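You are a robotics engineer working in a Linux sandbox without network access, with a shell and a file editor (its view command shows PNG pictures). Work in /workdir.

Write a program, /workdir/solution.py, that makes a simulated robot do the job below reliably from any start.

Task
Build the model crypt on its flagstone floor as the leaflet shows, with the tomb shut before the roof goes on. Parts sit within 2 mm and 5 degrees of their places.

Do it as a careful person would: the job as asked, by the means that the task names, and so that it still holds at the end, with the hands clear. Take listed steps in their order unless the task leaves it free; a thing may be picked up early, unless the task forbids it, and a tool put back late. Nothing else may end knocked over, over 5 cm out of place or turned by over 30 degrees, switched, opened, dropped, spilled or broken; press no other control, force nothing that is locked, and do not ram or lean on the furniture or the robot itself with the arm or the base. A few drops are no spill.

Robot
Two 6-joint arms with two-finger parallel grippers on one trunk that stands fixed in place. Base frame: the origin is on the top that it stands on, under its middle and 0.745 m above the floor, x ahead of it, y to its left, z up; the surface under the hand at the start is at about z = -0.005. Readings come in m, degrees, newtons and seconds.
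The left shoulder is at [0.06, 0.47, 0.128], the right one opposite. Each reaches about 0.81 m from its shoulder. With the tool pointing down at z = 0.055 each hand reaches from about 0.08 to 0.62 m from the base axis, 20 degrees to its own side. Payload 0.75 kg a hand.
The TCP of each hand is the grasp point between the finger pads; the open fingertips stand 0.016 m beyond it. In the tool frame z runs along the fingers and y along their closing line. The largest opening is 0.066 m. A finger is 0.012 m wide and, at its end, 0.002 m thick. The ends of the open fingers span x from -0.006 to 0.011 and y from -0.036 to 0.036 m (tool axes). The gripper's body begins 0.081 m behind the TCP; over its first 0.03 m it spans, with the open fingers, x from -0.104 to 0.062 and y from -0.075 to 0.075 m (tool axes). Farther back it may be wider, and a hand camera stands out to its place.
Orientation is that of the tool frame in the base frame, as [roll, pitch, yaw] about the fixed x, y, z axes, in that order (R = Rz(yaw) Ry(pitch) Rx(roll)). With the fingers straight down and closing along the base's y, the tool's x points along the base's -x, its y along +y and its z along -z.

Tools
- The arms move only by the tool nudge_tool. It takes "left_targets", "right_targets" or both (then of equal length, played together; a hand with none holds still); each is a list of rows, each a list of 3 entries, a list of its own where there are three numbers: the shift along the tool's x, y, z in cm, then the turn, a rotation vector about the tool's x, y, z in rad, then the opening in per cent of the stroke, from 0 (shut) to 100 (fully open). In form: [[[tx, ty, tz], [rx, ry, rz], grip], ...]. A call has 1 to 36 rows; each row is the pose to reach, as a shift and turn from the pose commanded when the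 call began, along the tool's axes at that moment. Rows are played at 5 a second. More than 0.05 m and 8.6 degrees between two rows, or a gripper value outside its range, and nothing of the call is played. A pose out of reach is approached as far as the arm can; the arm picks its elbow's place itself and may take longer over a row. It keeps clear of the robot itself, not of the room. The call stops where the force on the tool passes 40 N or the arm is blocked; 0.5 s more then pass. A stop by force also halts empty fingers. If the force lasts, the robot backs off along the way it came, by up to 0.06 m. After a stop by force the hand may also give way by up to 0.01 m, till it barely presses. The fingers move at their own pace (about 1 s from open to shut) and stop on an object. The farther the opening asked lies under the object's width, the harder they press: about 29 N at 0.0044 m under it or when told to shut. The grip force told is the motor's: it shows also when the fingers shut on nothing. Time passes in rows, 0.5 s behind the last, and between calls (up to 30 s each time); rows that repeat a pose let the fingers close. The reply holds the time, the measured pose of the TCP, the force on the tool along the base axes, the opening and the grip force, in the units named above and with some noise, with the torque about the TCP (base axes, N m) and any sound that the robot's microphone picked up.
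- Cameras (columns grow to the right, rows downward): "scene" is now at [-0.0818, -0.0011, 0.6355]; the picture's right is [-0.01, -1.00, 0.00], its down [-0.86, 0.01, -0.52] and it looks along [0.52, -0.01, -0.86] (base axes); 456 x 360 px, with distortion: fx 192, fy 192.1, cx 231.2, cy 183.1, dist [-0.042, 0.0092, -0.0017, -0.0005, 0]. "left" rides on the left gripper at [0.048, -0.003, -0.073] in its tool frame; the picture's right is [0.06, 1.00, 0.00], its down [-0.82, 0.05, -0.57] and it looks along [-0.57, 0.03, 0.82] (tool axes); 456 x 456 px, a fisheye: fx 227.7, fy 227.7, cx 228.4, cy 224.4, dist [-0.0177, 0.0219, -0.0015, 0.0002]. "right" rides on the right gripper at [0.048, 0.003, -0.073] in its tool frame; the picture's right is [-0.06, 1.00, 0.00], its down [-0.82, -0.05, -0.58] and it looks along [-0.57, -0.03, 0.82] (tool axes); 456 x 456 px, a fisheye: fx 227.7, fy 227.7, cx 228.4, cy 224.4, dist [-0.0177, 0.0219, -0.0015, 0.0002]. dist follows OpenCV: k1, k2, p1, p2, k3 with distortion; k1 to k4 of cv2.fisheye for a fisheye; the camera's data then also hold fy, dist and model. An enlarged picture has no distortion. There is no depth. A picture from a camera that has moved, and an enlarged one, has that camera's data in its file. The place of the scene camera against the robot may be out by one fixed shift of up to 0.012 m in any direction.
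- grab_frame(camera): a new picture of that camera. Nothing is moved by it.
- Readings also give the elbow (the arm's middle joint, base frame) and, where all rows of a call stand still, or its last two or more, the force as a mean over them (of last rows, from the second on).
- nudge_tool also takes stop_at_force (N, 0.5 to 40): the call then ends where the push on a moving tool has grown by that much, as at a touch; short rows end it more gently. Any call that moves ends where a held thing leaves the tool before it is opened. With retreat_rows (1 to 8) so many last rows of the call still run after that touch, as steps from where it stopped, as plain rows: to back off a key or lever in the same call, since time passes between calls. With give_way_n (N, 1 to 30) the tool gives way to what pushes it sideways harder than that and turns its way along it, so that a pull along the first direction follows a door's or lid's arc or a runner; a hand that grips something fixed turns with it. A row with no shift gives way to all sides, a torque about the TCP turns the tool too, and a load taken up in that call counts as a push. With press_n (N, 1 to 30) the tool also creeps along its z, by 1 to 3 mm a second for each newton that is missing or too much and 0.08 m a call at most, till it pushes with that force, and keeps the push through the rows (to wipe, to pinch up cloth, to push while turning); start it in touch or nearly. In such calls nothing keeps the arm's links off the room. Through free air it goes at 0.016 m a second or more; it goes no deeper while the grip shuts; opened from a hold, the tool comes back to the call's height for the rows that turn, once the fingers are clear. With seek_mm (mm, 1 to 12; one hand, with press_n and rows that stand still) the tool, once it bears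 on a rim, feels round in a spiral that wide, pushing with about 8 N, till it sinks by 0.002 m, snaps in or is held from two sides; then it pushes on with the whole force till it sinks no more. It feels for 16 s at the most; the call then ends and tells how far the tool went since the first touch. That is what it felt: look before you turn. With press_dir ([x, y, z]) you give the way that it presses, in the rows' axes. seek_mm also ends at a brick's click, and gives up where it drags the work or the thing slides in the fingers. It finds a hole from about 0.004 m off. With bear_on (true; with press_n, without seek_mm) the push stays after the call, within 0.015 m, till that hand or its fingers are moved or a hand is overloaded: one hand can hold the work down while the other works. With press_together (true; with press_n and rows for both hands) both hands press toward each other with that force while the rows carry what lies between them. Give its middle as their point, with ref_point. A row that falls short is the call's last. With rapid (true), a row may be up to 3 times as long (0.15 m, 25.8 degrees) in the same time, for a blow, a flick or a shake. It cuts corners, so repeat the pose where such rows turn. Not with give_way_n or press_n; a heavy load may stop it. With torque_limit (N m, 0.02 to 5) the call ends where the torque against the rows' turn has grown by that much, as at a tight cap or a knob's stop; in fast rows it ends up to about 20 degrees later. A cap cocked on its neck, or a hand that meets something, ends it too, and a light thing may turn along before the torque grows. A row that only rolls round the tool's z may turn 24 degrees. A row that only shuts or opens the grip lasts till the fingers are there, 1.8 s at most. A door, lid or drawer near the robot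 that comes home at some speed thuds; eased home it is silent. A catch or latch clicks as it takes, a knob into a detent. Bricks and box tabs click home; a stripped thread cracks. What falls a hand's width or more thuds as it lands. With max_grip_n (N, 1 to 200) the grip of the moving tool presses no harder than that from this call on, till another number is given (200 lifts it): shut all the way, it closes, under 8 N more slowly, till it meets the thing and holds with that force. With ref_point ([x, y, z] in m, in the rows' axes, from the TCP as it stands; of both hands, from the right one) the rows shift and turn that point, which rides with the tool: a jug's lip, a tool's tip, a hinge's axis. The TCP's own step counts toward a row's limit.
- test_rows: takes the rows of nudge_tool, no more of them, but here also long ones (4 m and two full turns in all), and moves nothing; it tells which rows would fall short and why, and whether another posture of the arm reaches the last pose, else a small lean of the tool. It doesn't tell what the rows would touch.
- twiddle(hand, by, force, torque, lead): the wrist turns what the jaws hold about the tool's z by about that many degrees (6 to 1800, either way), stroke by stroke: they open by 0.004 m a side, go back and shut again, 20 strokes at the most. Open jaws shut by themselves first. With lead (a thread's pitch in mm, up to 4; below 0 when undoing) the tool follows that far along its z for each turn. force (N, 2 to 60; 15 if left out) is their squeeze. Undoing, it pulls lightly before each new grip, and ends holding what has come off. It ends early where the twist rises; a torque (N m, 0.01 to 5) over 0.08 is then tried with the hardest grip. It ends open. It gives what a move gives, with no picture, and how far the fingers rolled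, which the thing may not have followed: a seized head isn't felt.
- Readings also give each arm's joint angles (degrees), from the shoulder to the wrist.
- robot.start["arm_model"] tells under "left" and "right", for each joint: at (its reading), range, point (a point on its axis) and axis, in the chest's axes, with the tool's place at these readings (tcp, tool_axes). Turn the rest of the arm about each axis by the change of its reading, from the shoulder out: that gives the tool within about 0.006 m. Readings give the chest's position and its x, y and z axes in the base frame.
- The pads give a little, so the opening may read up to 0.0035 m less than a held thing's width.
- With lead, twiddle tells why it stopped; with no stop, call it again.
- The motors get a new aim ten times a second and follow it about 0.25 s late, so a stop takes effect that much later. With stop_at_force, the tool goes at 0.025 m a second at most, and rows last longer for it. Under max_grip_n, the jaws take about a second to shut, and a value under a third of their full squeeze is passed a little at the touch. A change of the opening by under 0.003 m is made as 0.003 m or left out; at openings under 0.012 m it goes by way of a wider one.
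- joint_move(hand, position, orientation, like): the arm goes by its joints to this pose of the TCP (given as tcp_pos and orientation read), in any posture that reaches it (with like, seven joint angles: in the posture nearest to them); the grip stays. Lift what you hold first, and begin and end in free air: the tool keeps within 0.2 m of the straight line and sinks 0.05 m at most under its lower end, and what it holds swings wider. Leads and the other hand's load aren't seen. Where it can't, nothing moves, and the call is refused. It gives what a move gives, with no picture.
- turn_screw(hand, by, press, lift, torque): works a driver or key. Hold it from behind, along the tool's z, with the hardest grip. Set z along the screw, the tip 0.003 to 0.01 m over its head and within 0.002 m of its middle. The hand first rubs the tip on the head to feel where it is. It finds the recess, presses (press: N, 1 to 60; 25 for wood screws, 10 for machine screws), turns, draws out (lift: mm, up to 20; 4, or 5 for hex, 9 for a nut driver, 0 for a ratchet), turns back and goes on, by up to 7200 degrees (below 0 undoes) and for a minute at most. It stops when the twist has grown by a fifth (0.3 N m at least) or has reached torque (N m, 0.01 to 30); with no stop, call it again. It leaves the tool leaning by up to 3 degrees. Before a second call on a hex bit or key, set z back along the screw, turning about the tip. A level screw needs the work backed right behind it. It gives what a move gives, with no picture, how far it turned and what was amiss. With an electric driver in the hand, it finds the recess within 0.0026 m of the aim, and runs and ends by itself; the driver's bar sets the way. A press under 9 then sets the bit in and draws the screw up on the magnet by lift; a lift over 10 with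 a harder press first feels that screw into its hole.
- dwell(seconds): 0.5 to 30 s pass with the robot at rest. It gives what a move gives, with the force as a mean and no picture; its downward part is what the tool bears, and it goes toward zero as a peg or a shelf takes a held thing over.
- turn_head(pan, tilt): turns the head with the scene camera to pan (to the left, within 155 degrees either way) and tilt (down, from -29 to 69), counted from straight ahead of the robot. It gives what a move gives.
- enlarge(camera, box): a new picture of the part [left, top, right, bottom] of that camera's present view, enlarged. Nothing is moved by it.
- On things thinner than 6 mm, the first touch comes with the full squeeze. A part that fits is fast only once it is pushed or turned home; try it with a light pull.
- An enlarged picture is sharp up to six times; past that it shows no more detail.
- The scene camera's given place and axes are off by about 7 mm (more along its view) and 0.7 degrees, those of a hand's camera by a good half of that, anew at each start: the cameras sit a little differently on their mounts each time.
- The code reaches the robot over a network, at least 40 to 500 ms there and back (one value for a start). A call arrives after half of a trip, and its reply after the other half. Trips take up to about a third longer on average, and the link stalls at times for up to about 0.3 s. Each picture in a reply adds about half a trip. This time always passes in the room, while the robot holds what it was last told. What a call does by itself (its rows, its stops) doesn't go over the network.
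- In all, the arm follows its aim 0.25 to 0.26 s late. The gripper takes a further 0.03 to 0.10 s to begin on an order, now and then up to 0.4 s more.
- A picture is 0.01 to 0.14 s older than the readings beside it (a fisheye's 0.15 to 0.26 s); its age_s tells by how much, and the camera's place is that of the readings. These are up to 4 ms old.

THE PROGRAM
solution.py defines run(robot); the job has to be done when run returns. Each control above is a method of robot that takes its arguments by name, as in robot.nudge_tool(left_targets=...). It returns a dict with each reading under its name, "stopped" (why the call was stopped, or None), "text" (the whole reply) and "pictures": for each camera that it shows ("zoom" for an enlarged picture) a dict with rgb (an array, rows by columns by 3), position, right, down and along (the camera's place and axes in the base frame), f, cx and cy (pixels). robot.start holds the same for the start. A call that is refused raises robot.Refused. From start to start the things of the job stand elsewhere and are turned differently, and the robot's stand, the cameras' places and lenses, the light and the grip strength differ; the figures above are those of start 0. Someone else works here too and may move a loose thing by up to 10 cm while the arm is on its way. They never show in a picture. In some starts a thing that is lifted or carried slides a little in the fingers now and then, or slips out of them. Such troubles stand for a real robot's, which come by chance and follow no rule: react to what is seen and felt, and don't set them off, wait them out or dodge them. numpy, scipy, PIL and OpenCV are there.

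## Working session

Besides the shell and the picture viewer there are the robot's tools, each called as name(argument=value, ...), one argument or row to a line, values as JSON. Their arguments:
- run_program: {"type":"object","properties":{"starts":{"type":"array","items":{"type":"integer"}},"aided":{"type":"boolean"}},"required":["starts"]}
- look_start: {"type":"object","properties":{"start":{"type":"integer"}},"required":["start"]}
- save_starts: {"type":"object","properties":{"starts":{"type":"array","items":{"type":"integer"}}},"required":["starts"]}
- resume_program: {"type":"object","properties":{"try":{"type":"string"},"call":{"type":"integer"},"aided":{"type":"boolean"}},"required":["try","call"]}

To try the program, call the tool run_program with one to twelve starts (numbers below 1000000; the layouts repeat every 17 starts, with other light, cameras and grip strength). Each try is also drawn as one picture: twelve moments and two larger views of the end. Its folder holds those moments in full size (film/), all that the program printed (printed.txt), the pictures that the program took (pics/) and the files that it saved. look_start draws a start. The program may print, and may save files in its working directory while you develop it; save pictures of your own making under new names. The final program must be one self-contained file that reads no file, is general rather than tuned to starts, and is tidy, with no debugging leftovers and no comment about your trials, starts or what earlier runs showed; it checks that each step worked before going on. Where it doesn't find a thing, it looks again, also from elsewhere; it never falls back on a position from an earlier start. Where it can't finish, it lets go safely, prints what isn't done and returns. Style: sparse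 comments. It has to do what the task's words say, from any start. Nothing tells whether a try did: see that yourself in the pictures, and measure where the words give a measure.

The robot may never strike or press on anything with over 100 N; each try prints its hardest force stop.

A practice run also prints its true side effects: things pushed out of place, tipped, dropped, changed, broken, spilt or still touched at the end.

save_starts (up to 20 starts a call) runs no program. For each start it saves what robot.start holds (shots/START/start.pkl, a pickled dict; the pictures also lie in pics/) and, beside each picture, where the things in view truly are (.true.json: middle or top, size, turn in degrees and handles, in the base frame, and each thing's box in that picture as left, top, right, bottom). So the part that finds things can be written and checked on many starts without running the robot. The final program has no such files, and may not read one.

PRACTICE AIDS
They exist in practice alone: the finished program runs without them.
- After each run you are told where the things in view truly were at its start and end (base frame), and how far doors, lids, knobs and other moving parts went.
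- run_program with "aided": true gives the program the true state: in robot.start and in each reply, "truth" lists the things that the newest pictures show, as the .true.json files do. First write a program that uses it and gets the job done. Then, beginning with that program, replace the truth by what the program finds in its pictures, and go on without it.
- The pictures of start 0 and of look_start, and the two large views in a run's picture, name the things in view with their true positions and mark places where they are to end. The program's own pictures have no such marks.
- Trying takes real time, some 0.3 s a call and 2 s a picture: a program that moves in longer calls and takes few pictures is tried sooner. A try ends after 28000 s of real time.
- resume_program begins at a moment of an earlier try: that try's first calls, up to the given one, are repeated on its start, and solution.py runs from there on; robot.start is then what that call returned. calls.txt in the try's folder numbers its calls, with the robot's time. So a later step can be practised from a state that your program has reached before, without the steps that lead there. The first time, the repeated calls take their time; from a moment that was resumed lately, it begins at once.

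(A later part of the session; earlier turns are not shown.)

View /workdir/runs/039_start127/film.png

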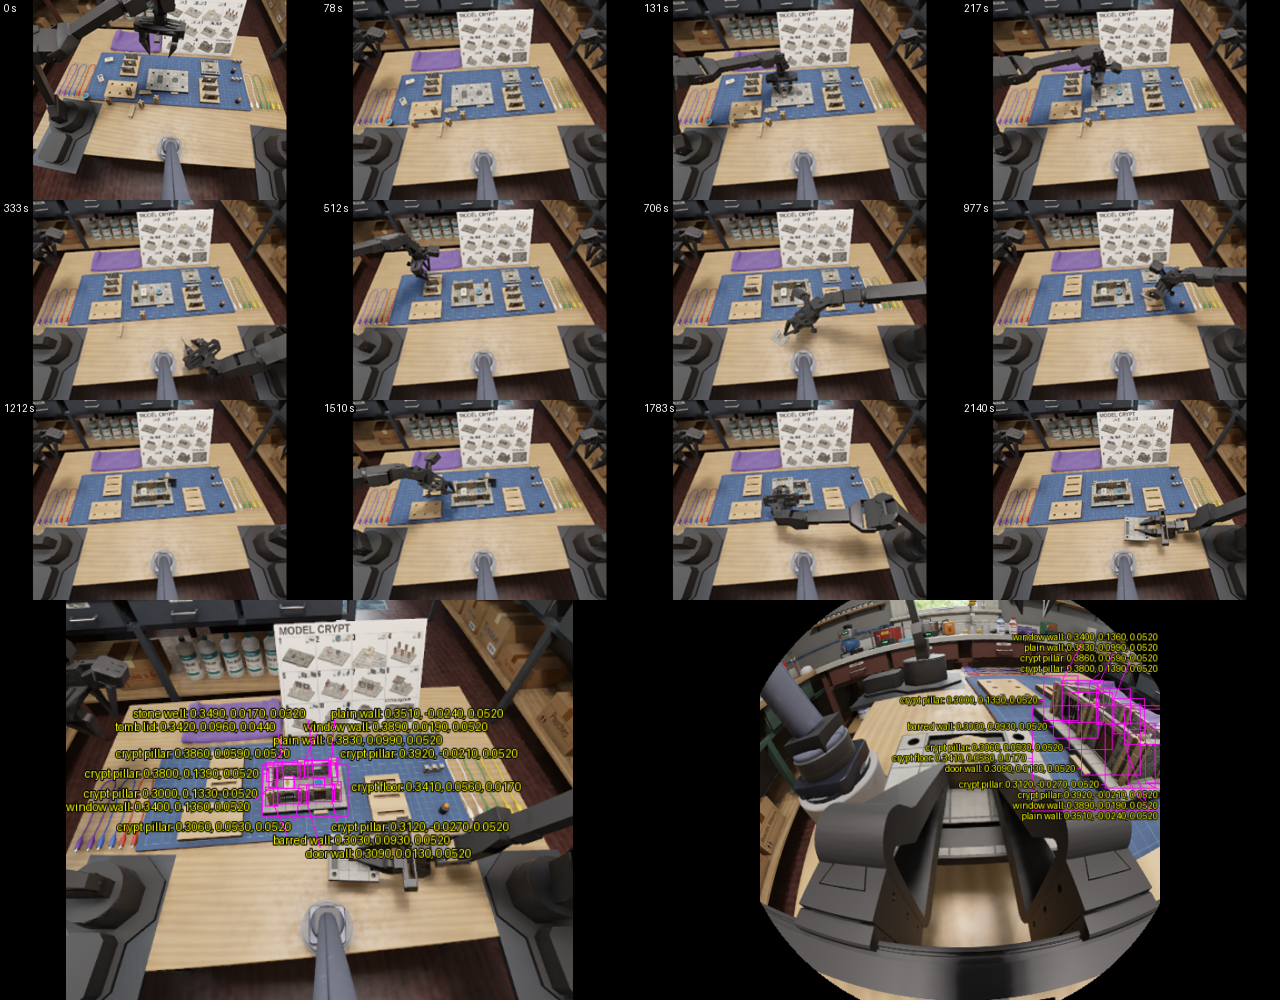

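```bash
cd /workdir; ls; wc -l src/*.py; cat src/i_build.py
```

```text
dev
pics
runs
shots
solution.py
src
src_v1
src_v2
src_v3
src_v4
src_v5
src_v6
start0
   146 src/a_geom.py
    70 src/b_view.py
   164 src/c_shape.py
   158 src/d_parts.py
   120 src/d_parts2.py
   204 src/e_fit.py
   444 src/f_survey.py
   257 src/g_arm.py
   289 src/h_plan.py
   583 src/i_build.py
    41 src/z_dev.py
  2476 total


# ---------------------------------------------------------------- the job

def ball(centre, radius):
    return centre + radius * unit(np.array(list(itertools.product((-1, 0, 1), repeat=3)), float))


def home(arm):
    """Aside, with the camera looking inward."""
    y = SHOULDER[arm.side][1]
    return pose((0.39, y, 0.22), rz(math.copysign(90, -y) * DEG) @ ry(math.pi))


def misfit(thing, T, ideal):
    """How far the thing at T is from the ideal pose: sideways and upward in mm, and in degrees."""
    ideal = thing.kind.nearest(ideal, T)
    shift = (apply(T, thing.shape.middle) - apply(ideal, thing.shape.middle)) / MM
    turn = delta(ideal, T)[3:] * (1, 1, thing.kind.fold != ROUND)
    return np.array([norm(shift[:2]), abs(shift[2]), norm(turn) / DEG])


class Builder:
    def __init__(self, robot):
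        self.robot, self.bench, self.head = robot, Bench(), Head(robot)
        self.arms = [Arm(robot, side) for side in SHOULDER]
        self.overview, self.inspected = None, True

    # getting about

    def move(self, arm, T, opening=None):
        for other in self.arms:
            if other is not arm:
                self.park(other)
        arm.travel(route(arm, T, Terrain(self.bench, [arm.held])), opening=opening)
        arm.bias = np.zeros(6)

    def park(self, arm):
        if norm(arm.T[:3, 3] - home(arm)[:3, 3]) > 0.04:
            arm.travel(route(arm, home(arm), Terrain(self.bench, [arm.held])))
        if arm.held:
            arm.held.T = arm.T @ arm.hold

    def look_at(self, arm, target, radius, distance, swing=0, tilt=20, roll=0):
        """Looks at the target with the hand's camera, tilted as near to tilt as the arm allows."""
        out = target - SHOULDER[arm.side]
        tilts = sorted(range(-40, 61, 5), key=lambda t: abs(t - tilt))
        turns = [rz(math.atan2(out[1], out[0]) + swing * DEG) @ ry((180 - t) * DEG) @ rz(roll * DEG) for t in tilts]
        poses = np.array([pose(target - R @ (arm.eye[:3, 3] + distance * unit((-0.3, 0, 0.95))), R) for R in turns])
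        q = arm.joints(poses)
        room = np.minimum(q - LIMITS[0] - (0, 0, 20 * DEG, 0, 0, 0), LIMITS[1] - q).min(1)
        slack = Terrain(self.bench).slack(poses, STROKE, 20, 20)
        k = np.argmax(np.minimum(room, 0.05) + 20 * np.minimum(slack, 0.01))
        self.move(arm, shifted(poses[k], EZ * max(-slack[k], 0)), STROKE)
        return arm.look(ball(target, radius))

    # finding

    def survey(self):
        """Looks over the whole bench with the scene camera."""
        for arm in self.arms:
            self.park(arm)
        pts = np.mgrid[-0.01:0.65:0.02, -0.6:0.61:0.02, 0:1].reshape(3, -1).T
        self.overview = Overview(self.head.look(pts[np.abs(pts[:, 1]) < 0.36 + pts[:, 0]]))
        if self.bench.things:
            self.bench.recheck(self.overview)
        else:
            self.head.fix = self.bench.set_up(self.overview)
        self.bench.look_for_missing(self.overview)
        note('survey', keep('survey', self.overview.view, self, None), {k.name: self.bench.missing(k) for k in PARTS + (WALL_RACK, PILLAR_RACK) if self.bench.missing(k)}, [(t.name, round(float(t.score), 2)) for t in self.bench.things if 0 < t.score < .45 and not t.goal])  #dev

    def arm_near(self, spot, swing):
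        return self.arms[int(spot[1] < swing / 200)]

    def glance(self, spot, radius, distance, swing, roll=0):
        arm = self.arm_near(spot, swing)
        spot = np.r_[max(spot[0], 0.13 - abs(spot[1]) / 3), spot[1:]]
        view = self.look_at(arm, spot, radius, distance, swing, 5, roll)
        note('glance', spot / MM, keep('glance', view, self, arm))  #dev
        return Overview(view, self.overview, [(finger_shape(arm.width), arm.T)])

    def examine(self, spot, swing):
        self.bench.confirm([self.glance(spot, 0.07, 0.18, swing, swing + roll) for roll in (-115, 0, 115)])

    def verify(self, swing):
        """Takes a close look at parts that matched the scene's picture only weakly, or where that misled before."""
        for thing in [t for t in self.bench.things if t.kind.holds and not t.certain]:
            if self.bench.mistaken(thing, 0.03):
                self.bench.forget(thing)
                self.examine(thing.middle, swing)
            elif thing.score < 0.46:
                over = self.glance(thing.middle, thing.shape.radius + 0.025, 0.16, swing)
                try:
                    self.identify(self.arm_near(thing.middle, swing), over.view, thing)
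                except Trouble:
                    self.bench.forget(thing)

    def hunt(self, swing):
        """Looks for missing parts with the hands' cameras, first where one was lost."""
        spots = [(x, y, MAT) for x in (0.14, 0.31, 0.48) for y in (-0.38, -0.19, 0, 0.19, 0.38)]
        spots = [np.array(p) for p in spots if p[0] > 0.2 or 0 < abs(p[1]) < 0.3] + [self.bench.floor.middle]
        lost = [np.r_[t.middle[:2], MAT + 0.03] for t in self.bench.lost if self.bench.missing(t.kind)]
        for spot in lost + sorted(spots, key=lambda p: norm(p - sum(lost[:1]))):
            if self.bench.complete:
                return
            suspects = self.bench.suspects(self.glance(spot, 0.14, 0.29, swing))
            for place in [thing.middle for thing in suspects[:1] if thing.score > 0.27] + lost:
                if not self.bench.complete:
                    self.examine(place, swing)
            lost = []

    def calibrate(self, arm):
        """Learns where the hand truly is by looking at the floor from several sides."""
        floor, rng = self.bench.floor.T, np.random.default_rng(0)
        shape = self.bench.crypt()
        tiles = [pose((i * 19.6 * MM, j * 19.4 * MM, 0)) for i, j in itertools.product((-1, 0, 1), repeat=2)]
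        for angles in ((0, 20, 0), (-15, 30, 70), (10, 30, 150), (15, 30, -70), (0, 45, -10),
                       (0, 10, 40), (-10, 35, -40), (20, 25, 20)):
            view = self.look_at(arm, floor[:3, 3], 0.13, 0.25 if arm.sightings else 0.28, *angles)
            sights, L = [(view, self.cover(arm, *self.bench.built))], compact(arm.uncertainty(floor[:3, 3]))
            starts = [moved(floor, 0.7 * L @ rng.normal(size=6)) for _ in range(30 if len(arm.sightings) < 2 else 6)]
            fit = best([Fit(shape, T, L / 2, sights) for T in [floor] + starts])
            fit = best([Fit(shape, fit.T @ tile, spread(5, 2), sights, search=False) for tile in tiles])
            note('cal', arm.side, fit.score, delta(floor, fit.T) / U)  #dev
            if fit.score > 0.42:
                arm.learn(view, fit.T, floor, fit.L)
            if arm.calibrated:
                arm.find_tips()
                return
        raise Trouble("the %s hand does not see the floor" % arm.side)

    # measuring

    def cover(self, arm, *subjects):
        if arm.held:
            arm.held.T = arm.T @ arm.hold
        return self.bench.cover(*subjects) + [(finger_shape(arm.width), arm.T, 0.7 * MM)]

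    def sight(self, arm, view, thing, T, L):
        """Fits the thing near T; L is the spread about its middle."""
        L = carried(L, -T[:3, :3] @ thing.shape.middle)
        return Fit(thing.shape, T, L, [(view, self.cover(arm, thing))], even=True)

    def either_way(self, arm, view, thing, T, L, lead=0.01):
        """The better fit of the thing near T and of its twin; lines that aren't its own count against each."""
        fits = [self.sight(arm, view, thing, T @ twin, L) for twin in thing.kind.twins(T)]
        for fit in fits:
            fit.score *= purity(view, thing, fit.T, self.cover(arm, thing))
        return best(fits, lead)

    def identify(self, arm, view, thing):
        """Measures a loose part afresh, which may lean or lie the other way round."""
        kind, flat = thing.kind, spread((3.5, 3.5, 1.5), (0.3, 0.3, 3))
        fits, starts = [], [thing.T]
        for shifts in (np.array(circle(5, 0, n=4) + [0 * EX]), ball(0, 10)):
            fits += [self.sight(arm, view, thing, shifted(kind.levelled(thing.T), d * MM), flat) for d in shifts]
            fit = self.either_way(arm, view, thing, kind.levelled(best(fits).T), flat)
            starts.append(fit.T)
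            if fit.score > 0.47:
                break
        first = fit.score  #dev
        if fit.score < 0.48 or np.abs(thing.T[2, :3]).max() < 0.99:
            axes = rz(math.atan2(*thing.T[1::-1, 2]) if abs(thing.T[2, 2]) < 0.99 else yaw_of(thing.T)).T[:2]
            starts += [kind.turned(thing.T, axis * angle * DEG) for axis in axes for angle in (-28, -14, 14, 28)]
        leaning = best([self.sight(arm, view, thing, T, spread(4, 6)) for T in starts])
        if leaning.score > fit.score + 0.06:
            fit = best([fit, self.either_way(arm, view, thing, leaning.T, spread(1.5, 3))], 0.04)
        note('identify', thing.name, first, leaning.score, fit.share, delta(thing.T, fit.T) / U, keep('identify', view, self, arm, thing, fit.T))  #dev
        if fit.score < 0.34 or fit.share < 0.2:
            self.bench.mistakes.append(thing)
            raise Trouble("the %s is not where it was" % thing.name)
        thing.T, thing.certain = fit.T, True

    def check_neighbours(self, arm, view, thing):
        for other in self.bench.things:
            if other is not thing and not other.goal and other.kind not in (FLOOR, LEAFLET):
                if other.shape.distance(apply(inv(other.T), [thing.middle]))[0] < 0.05:
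                    fit = self.sight(arm, view, other, other.T, spread(2.5, 1.5))
                    if fit.score > 0.42 and fit.share > 0.25:
                        other.T = fit.T

    def check_crypt(self, arm, view):
        """Measures where the floor stands with all that is built on it."""
        floor, shape, sights = self.bench.floor.T, self.bench.crypt(), [(view, self.cover(arm, *self.bench.built))]
        fit = Fit(shape, floor, compact(np.c_[spread(1, 0.3), arm.uncertainty(floor[:3, 3])]), sights)
        if min(fit.score, fit.sureness) < 0.45:
            fit = best([fit, Fit(shape, floor, spread((4, 4, 2), (0.4, 0.4, 2)), sights)], 0.05)
        note('  crypt', fit.score, fit.sureness, fit.n, delta(floor, fit.T) / U)  #dev
        if fit.n > 60:
            if fit.sureness < 0.27:
                raise Trouble("the floor is not where it was")
            self.bench.move_floor(fit.T)

    def side_sights(self, arm):
        """The held part as another camera sees it across the fingers' pads, set true by the crypt."""
        def worth(viewer):
            eye = viewer.camera[:3, 3]
            shown = ~covered(eye, apply(thing.T, thing.shape.vertices), hand + self.cover(arm, thing))
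            return shown.mean() * (0.2 + abs(unit(eye - thing.middle) @ arm.T[:3, 1]))

        thing, floor, hand = arm.held, self.bench.floor.T, [(HAND_BODY, arm.T, 4 * MM)]
        viewer = max([self.head] + [other for other in self.arms if not other.held], key=worth)
        view = viewer.look(ball((thing.middle + floor[:3, 3]) / 2, 0.085 if viewer is self.head else 0.11))
        if viewer is not self.head:
            hand.append((finger_shape(viewer.width), viewer.T, 2 * MM))
        sights = [(view, hand + self.cover(arm, *self.bench.built))]
        fit = Fit(self.bench.crypt(), floor, spread(3.5, 0.5), sights)
        note('  side', getattr(viewer, 'side', 'head'), worth(viewer), fit.score, delta(floor, fit.T) / U)  #dev
        view.T = floor @ inv(fit.T) @ view.T
        return [(view, hand + self.cover(arm, thing))] if fit.sureness > 0.37 else []

    def check_hold(self, arm, view, more=()):
        """Measures how the part sits in the fingers."""
        def near(T, shift, turn):
            L = carried(spread((shift, 0.6, shift), (1.2, turn, 1.2), arm.T[:3, :3]), T[:3, 3] - pinch[:3, 3])
            return Fit(thing.shape, T, L, [(view, self.cover(arm, thing)), *more], even=True)

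        thing, T, pinch = arm.held, arm.T @ arm.hold, arm.T @ pose(TIP - 4 * MM * EZ)
        fits = [near(T, 1, 1.5), near(T, 1, 6), near(T, 4, 6)]
        if fits[0].share < 0.2:
            return
        edge_on = arm.width < 14 * MM and not more
        fit = best(fits, 0.08 if edge_on else 0.015)
        if fit.score < 0.42:
            slides = [pinch @ pose(EZ * z * MM, ry(a * DEG)) @ inv(pinch) for a in range(-75, 76, 15) for z in (0, 7)]
            fits += [near(slide @ T, 4, 6) for slide in slides]
            fit = best([fit] + [other for other in fits if other.n > 0.6 * fit.n], 0.06)
        note('  hold', fit.score, np.array([100 * f.score for f in fits[:3]]), fit.share, delta(arm.hold, inv(arm.T) @ fit.T) / U, *[keep('hold', v, self, arm, thing, fit.T) for v in [view] + [m[0] for m in more]])  #dev
        if fit.score < 0.26 or arm.shut:
            raise Trouble("the %s sits badly in the fingers" % thing.name)
        thing.T, arm.hold = fit.T, inv(arm.T) @ fit.T

    def check_present(self, arm, view, thing):
        """A part is gone if the edges show that it should hide."""
        floor = self.bench.floor.T
        edges = Edges(view, self.bench.crypt(thing), floor, 3, self.cover(arm, *self.bench.built), 10000)
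        pts = apply(floor, edges.marks[:, PLACE])
        hidden = edges.weight * covered(view.T[:3, 3], pts, [(thing.shape, thing.T, -2 * MM)])
        if hidden @ edges.support(np.zeros(6), 1.0).max(1) > 0.38 * (hidden.sum() + 10):
            self.bench.forget(thing)
            self.inspected = False
            raise Trouble("the %s is gone from its place" % thing.name)

    def check_seated(self, arm, view, thing):
        """How much the picture speaks for (up to 1) or against (down to -1) a part sitting in its place."""
        ideal = thing.kind.nearest(self.bench.floor.T @ thing.goal.T, thing.T)
        snug = self.either_way(arm, view, thing, ideal, spread((0.7, 0.7, 0.25), (0.5, 0.5, 2)), 0.04)
        fit = best([snug, self.either_way(arm, view, thing, thing.T, spread(2, 3.5), 0.04)], 0.06)
        ray = unit(thing.middle - view.T[:3, 3])
        depth = (apply(fit.T, thing.shape.middle) - apply(ideal, thing.shape.middle)) @ ray
        T = shifted(fit.T, -ray * np.clip(depth, -3 * MM, 3 * MM))  # one picture tells depth only roughly
        off = misfit(thing, T, ideal)
        note('  seated', thing.name, snug.score, fit.score, snug.share, off, depth / MM)  #dev
        if snug.share < 0.2:
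            return 0
        if fit.score < 0.4:
            self.check_present(arm, view, thing)
        if fit.score > 0.3:
            thing.T = T
        fine = fit.score > 0.24 and np.all(off < np.array((1.6, 1.8, 4)) * (1 if thing.tries < 3 else 1.25))
        return snug.share if fine else -snug.share

    def inspect(self):
        """Looks over the crypt, from more sides where there is doubt, and takes misplaced parts for loose again."""
< truncated lines 292-302 >
...f not parts:
                break
        for thing in sorted(parts, key=lambda t: -GOALS.index(t.goal)):
            if verdicts[thing] < -0.5:
                print("The %s is out of its place." % thing.name)
                if not self.bench.locked(thing):
                    thing.goal = None
        self.inspected = True

    # handling

    def hover(self, arm, T, pts, within):
        """Brings the tool down onto T through free air, again until the points that ride with it land true."""
        for tries in range(7):
            aim = moved(T, arm.bias)
            above = shifted(aim, EZ * 2.5 * MM)
            arm.follow(arm.line(arm.T, above) + arm.line(above, aim), pace=0.006)
            miss = apply(arm.T, pts) - apply(T, pts)
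            arm.bias -= delta(T, arm.T) * (0.3, 0.3, 0.5, 0.3, 0.3, 0.3)
            if norm(arm.bias[:3]) > 9 * MM:
                raise Trouble("something is in the hand's way")
            if norm(miss * (1, 1, 0.3)).max() < within * (1 + 0.12 * tries):
                break
        note('  hover', tries + 1, miss.mean(0) / MM, arm.bias / U)  #dev

    def lower(self, arm, T, bottom, give=4 * MM):
        """Sinks toward the height bottom over the tool pose T until the part bears; returns the height reached."""
        height = level = arm.T[2, 3] - T[2, 3]
        while level > bottom and height - level < give:
            level = max(min(level - 2 * MM, height - 8 * MM), bottom)
            arm.follow(arm.line(arm.T, moved(shifted(T, EZ * level), arm.bias)), pace=0.004)
            height = arm.T[2, 3] - T[2, 3]
            note('  lower', level / MM, delta(T, arm.T) / U)  #dev
        return height

    def approach(self, leg):
        """Measures the part from above. Returns the tier for the grasp, or None if what shows calls for a new plan."""
        arm, thing, planned = leg.arm, leg.thing, leg.start @ leg.G
        thing.T = leg.start
        tightest = np.clip(Terrain(self.bench, [thing]).tiers(planned[None], leg.width)[0], 1, len(TIERS) - 1)
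        rise = np.clip(0.012 - Terrain(self.bench).slack(planned[None], STROKE, 7, 7)[0], 0.04, 0.1)
        if base_room(arm, planned[None], STROKE)[0] < 5 * MM:
            rise = 0.09
        self.move(arm, shifted(planned, EZ * rise), STROKE)
        view = arm.look(ball(thing.middle, thing.shape.radius + 0.015))
        self.identify(arm, view, thing)
        if leg.goal and not thing.tries and np.all(misfit(thing, thing.T, leg.end) < (3, 3, 5)):  # it fell into place
            thing.goal, thing.tries = leg.goal, 1
            self.inspect()
            return None
        self.check_neighbours(arm, view, thing)
        T = thing.T @ leg.G
        tier = Terrain(self.bench, [thing]).tiers(T[None], leg.width)[0]
        if tier > tightest or norm(delta(planned, T)[3:]) > 10 * DEG or np.isinf(strain(arm, T[None], leg.width)[0]):
            return None
        return TIERS[tier]

    def pick(self, leg, tier):
        arm, thing, T = leg.arm, leg.thing, leg.thing.T @ leg.G
        above = shifted(T, EZ * (arm.T[2, 3] - T[2, 3] - 5 * MM))
        clear = apply(thing.T, thing.shape.vertices)[:, 2].max() - apply(T, TIP)[2] + 3 * MM
        tight = tier is not TIERS[0]
        near = shifted(T, EZ * (clear + 4 * MM)) if tight else T
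        arm.travel(arm.line(arm.T, above) + arm.line(above, near), pace=0.012, wait=2,
                   opening=min(leg.width + 2 * tier.gap, STROKE))
        if tight:
            self.hover(arm, shifted(T, EZ * clear), TIP[None], 1.1 * MM)
            arm.follow(arm.line(arm.T, moved(T, arm.bias)), pace=0.006)
        view = arm.look(ball(thing.middle, thing.shape.radius))
        fit = self.sight(arm, view, thing, thing.T, spread(1, (0.3, 0.3, 0.8)))
        note('  down', TIERS.index(tier), fit.score, delta(thing.T, fit.T) / U, delta(T, arm.T) / U)  #dev
        if fit.score < 0.28:
            raise Trouble("the %s is not between the fingers" % thing.name)
        if norm((fit.T @ leg.G - arm.T)[:3, 3]) > 1.8 * MM:
            self.hover(arm, fit.T @ leg.G, TIP[None], 1.4 * MM)
        error = delta(pose(TIP), inv(arm.T) @ fit.T @ leg.G @ pose(TIP))
        arm.grip(0)
        note('  grip', arm.width / MM, error / U)  #dev
        if not -4.5 * MM < arm.width - leg.width < 1.5 * MM:
            if arm.shut:
                self.bench.mistakes.append(thing)
            arm.grip(min(max(arm.width, leg.width) + 6 * MM, STROKE))
            raise Trouble("the fingers did not close on the " + thing.name)
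        arm.held, arm.hold = thing, moved(pose(TIP), error * (1, 0, 1, 0, 1, 0)) @ pose(-TIP) @ inv(leg.G)

    def look_below(self, arm, end):
        shape = arm.held.shape
        return arm.look(np.r_[apply(arm.T @ arm.hold, shape.vertices), ball(end[:3, 3], shape.radius + 0.025)])

    def guided(self, goal, thing):
        """The goal's pose, shifted and turned toward the parts that take the thing."""
        floor = self.bench.floor.T
        ideal = thing.kind.nearest(floor @ goal.T, thing.T)
        meant, found = [], []
        for host in (t for t in self.bench.things if t.goal in goal.hosts):
            place = host.kind.nearest(floor @ host.goal.T, host.T)
            pts = [(0, 0, 0.056)] if host.kind is PILLAR else apply(inv(place), ball(ideal[:3, 3], 0.02))
            meant += list(apply(place, pts))
            found += list(apply(host.T, pts))
        if not meant:
            return ideal
        a, b = meant - np.mean(meant, 0), found - np.mean(found, 0)
        turn = np.cross(a, b)[:, 2].sum() / (np.sum(a[:, :2] ** 2) + 1e-9)
        return moved(ideal, 0.7 * np.r_[(np.mean(found, 0) - np.mean(meant, 0))[:2], 0, 0, 0, turn])

    def take_aim(self, arm, goal, hosts=()):
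        """The tool pose that seats the held part, and how far above their seat the part's corners are."""
        thing = arm.held
        view = self.look_below(arm, self.bench.floor.T @ goal.T)
        self.check_crypt(arm, view)
        self.check_hold(arm, view, self.side_sights(arm))
        for host in self.bench.built:
            if host.goal in hosts and self.check_seated(arm, view, host) < -0.35 and not self.inspected:
                raise Trouble("the %s may be out of its place" % host.name)
        end = self.guided(goal, thing)
        T = end @ inv(arm.hold)
        if Terrain(self.bench, [thing]).slack(T[None], arm.width + MM)[0] < -3 * MM:
            raise Trouble("the %s slid too far in the fingers" % thing.name)
        return T, (apply(thing.T, thing.shape.vertices) - apply(end, thing.shape.vertices))[:, 2]

    def seat(self, arm, goal):
        """Pushes on as long as the part sinks, and tells whether it got home."""
        last, stalls = np.inf, 0
        while True:
            T, heights = self.take_aim(arm, goal)
            top, astray = heights.max(), delta(T, arm.T)[:2]
            note('  seat', top / MM, heights.mean() / MM, delta(T, arm.T) / U)  #dev
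            stalls, last = stalls + (top > last - MM), min(top, last)
            if heights.mean() < (1.3 + 0.45 * stalls) * MM and top < 2.8 * MM:
                self.lower(arm, T, -3.5 * MM)
                return True
            inside = top < max(goal.entry - 5 * MM, 2.8 * MM)
            if top > goal.entry - np.clip(norm(astray), 0.4 * MM, 1.2 * MM) or stalls > 2 * inside:
                return False
            arm.bias[:2] -= bool(stalls) * np.clip(astray, -MM, MM)
            self.lower(arm, T, max(top - (30 if inside else 7) * MM, -5 * MM), (4 + 3 * stalls) * MM)

    def insert(self, arm, goal, end):
        thing = arm.held
        self.move(arm, shifted(end @ inv(arm.hold), EZ * (goal.entry + 0.012)))
        foot = thing.shape.vertices[thing.shape.vertices[:, 2] < thing.shape.low[2] + MM]
        inward = unit((SHOULDER[arm.side] - end[:3, 3]) * (1, 1, 0))
        for attempt in range(12):
            T, _ = self.take_aim(arm, goal, goal.hosts)
            around = rz(2.4 * attempt) @ EX * 0.7 * MM * math.sqrt(max(attempt - 1, 0))
            self.hover(arm, shifted(T, around + EZ * (goal.entry + 2 * MM)), apply(arm.hold, foot), 0.85 * MM)
            self.inspected = False
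            # In one quick stroke the part is in before the arm can stray; a pressed arm gives way outward.
            stroke = MM * inward + EZ * (T[2, 3] + goal.entry - 6.5 * MM - arm.T[2, 3])
            arm.follow([arm.joints(moved(shifted(arm.T, stroke), arm.bias))])
            if self.seat(arm, goal):
                note('INSERTED', thing.name, attempt + 1)  #dev
                return
            arm.rise(T[2, 3] + goal.entry + 8 * MM - arm.T[2, 3], 0.004)
        raise Trouble("the %s does not go in" % thing.name)

    def release(self, arm):
        thing, T = arm.held, arm.T
        thing.T = T @ arm.hold
        tier = Terrain(self.bench, [thing]).tiers(shifted(T, 2 * MM * EZ)[None], arm.width + MM)[0]
        arm.follow([arm.q], rest=0)
        arm.held = None
        arm.grip(min(arm.width + MM + 2 * TIERS[min(tier, len(TIERS) - 1)].gap, STROKE), 3)
        arm.rise(0.045)

    def set_down(self, arm, T, rise):
        """Lowers the part onto the bench, which it should meet at the tool pose T."""
        end = T @ arm.hold
        self.move(arm, shifted(T, rise * EZ))
        with contextlib.suppress(Trouble):
            self.check_hold(arm, self.look_below(arm, end))
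        T = end @ inv(arm.hold)
        if self.lower(arm, T, 8 * MM) < 12 * MM:
            self.lower(arm, T, -5 * MM, 2.5 * MM)
        self.release(arm)

    def carry_out(self, leg):
        arm, thing = leg.arm, leg.thing
        note('LEG', arm.side, thing.name, 'to', leg.goal and leg.goal.T[:3, 3] / MM, leg.cost, np.arccos(-np.array([(X @ leg.G)[2, 2] for X in (leg.start, leg.end)]).clip(-1, 1)) / DEG)  #dev
        tier = self.approach(leg)
        if not tier:
            return
        self.pick(leg, tier)
        if self.bench.on_floor(thing):
            thing.goal, self.inspected = None, False
            arm.rise(0.06, 0.005)
        mishap(self, leg)  #dev
        if not leg.goal:
            self.set_down(arm, leg.end @ inv(arm.hold), 0.015)
            return
        self.insert(arm, leg.goal, leg.end)
        thing.goal, thing.tries = leg.goal, thing.tries + 1
        self.release(arm)
        view = arm.look(ball(thing.middle, thing.shape.radius + 0.025))
        self.check_crypt(arm, view)
        seated = self.check_seated(arm, view, thing)
        keep('seated', view, self, arm, thing, thing.T)  #dev
        if seated <= 0:
            self.inspect()

    # recovering

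    def withdraw(self, arm):
        """Gets the hand off the work, and finds out whether it still holds its part."""
        if arm.halt:
            arm.back_off()
        elif arm.held and arm.T[2, 3] < 0.15:
            arm.rise(0.15 - arm.T[2, 3], 0.006)
        if arm.held:
            arm.grip(0, 5)
            arm.held.goal, arm.held.T = None, arm.T @ arm.hold
            if arm.shut:
                print("The %s slipped out." % arm.held.name)
                self.bench.forget(arm.held)
                arm.held, self.inspected = None, False

    def put_away(self, arm):
        """Puts what the hand holds down in a free place."""
        terrain = Terrain(self.bench, [arm.held])
        places = stopovers(arm.held.kind, [arm], terrain)
        tools = np.concatenate([place.poses for place in places]) @ inv(arm.hold)
        cost = strain(arm, tools, arm.width) + 4 * tools[:, 2, 2] + 4.0 ** terrain.tiers(tools, arm.width)
        cost += np.repeat([place.extra for place in places], arm.held.kind.fold)
        self.set_down(arm, tools[cost.argmin()], 0.03)

    def take_stock(self, setbacks):
        """Frees the hands and finds everything, from other sides as the setbacks add up."""
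        swing = (0, 25, -25)[setbacks // 2 % 3]
        for arm in self.arms:
            self.withdraw(arm)
        if setbacks and not self.bench.things:
            self.head = Head(self.robot, swing / 3)
        self.survey()
        for arm in self.arms:
            if arm.held:
                self.put_away(arm)
        for arm in self.arms[::-1]:
            if setbacks % 5 == 4:
                arm.unlearn()
            if not arm.calibrated:
                self.calibrate(arm)
        self.verify(swing)
        self.hunt(swing)
        if not self.inspected and (self.bench.complete or setbacks > 2):
            self.inspect()

    # the whole

    def open_goals(self):
        done = [t.goal for t in self.bench.things]
        return [goal for goal in GOALS if goal not in done]

    def advance(self):
        """Makes one move of the leaflet's first unfinished step; all is inspected before the roof and at the end."""
        todo = self.open_goals()
        if not self.inspected and (not todo or todo[0].name == ROOF.name):
            self.inspect()
            return
        goals = [goal for step in STEPS for goal in step if todo[0] in step and goal in todo]
        leg = next_leg(self.bench, self.arms, goals)
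        if leg.frees and not leg.frees.certain:
            self.bench.forget(leg.frees)
            self.bench.mistakes.append(leg.frees)
            self.examine(leg.frees.middle, 0)
            return
        try:
            self.carry_out(leg)
        except Trouble:
            place = leg.end if leg.arm.held else leg.start
            self.bench.failures.append((place @ leg.G, 4 if leg.arm.halt == OUT_OF_REACH else 0.7))
            raise

    def build(self):
        fewest, setbacks, idle, upset = len(GOALS), 0, 0, True
        while idle < 30 and setbacks < 14 and (self.open_goals() or not self.inspected):
            idle += 1
            try:
                if upset:
                    self.take_stock(setbacks)
                    upset = False
                checkpoint(self)  #dev
                self.advance()
            except (Trouble, self.robot.Refused, ValueError, cv2.error) as trouble:
                if not isinstance(trouble, Trouble): import traceback; print(traceback.format_exc())  #dev
                print("Looking again:", trouble)
                setbacks, upset = setbacks + 1, True
            if len(self.open_goals()) < fewest:
                fewest, setbacks, idle = len(self.open_goals()), 0, 0
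                if self.bench.complete:
                    self.bench.lost = []

    def finish(self):
        for arm in 2 * self.arms:
            with contextlib.suppress(Trouble, self.robot.Refused):
                self.withdraw(arm)
                if arm.held:
                    self.put_away(arm)
                self.park(arm)


def run(robot):
    builder = Builder(robot)
    builder = resumed(builder, robot)  #dev
    try:
        builder.build()
    finally:
        builder.finish()
    left = builder.open_goals()
    print("Not done: " + ", ".join(goal.name for goal in left) if left else "The crypt is built.")
```

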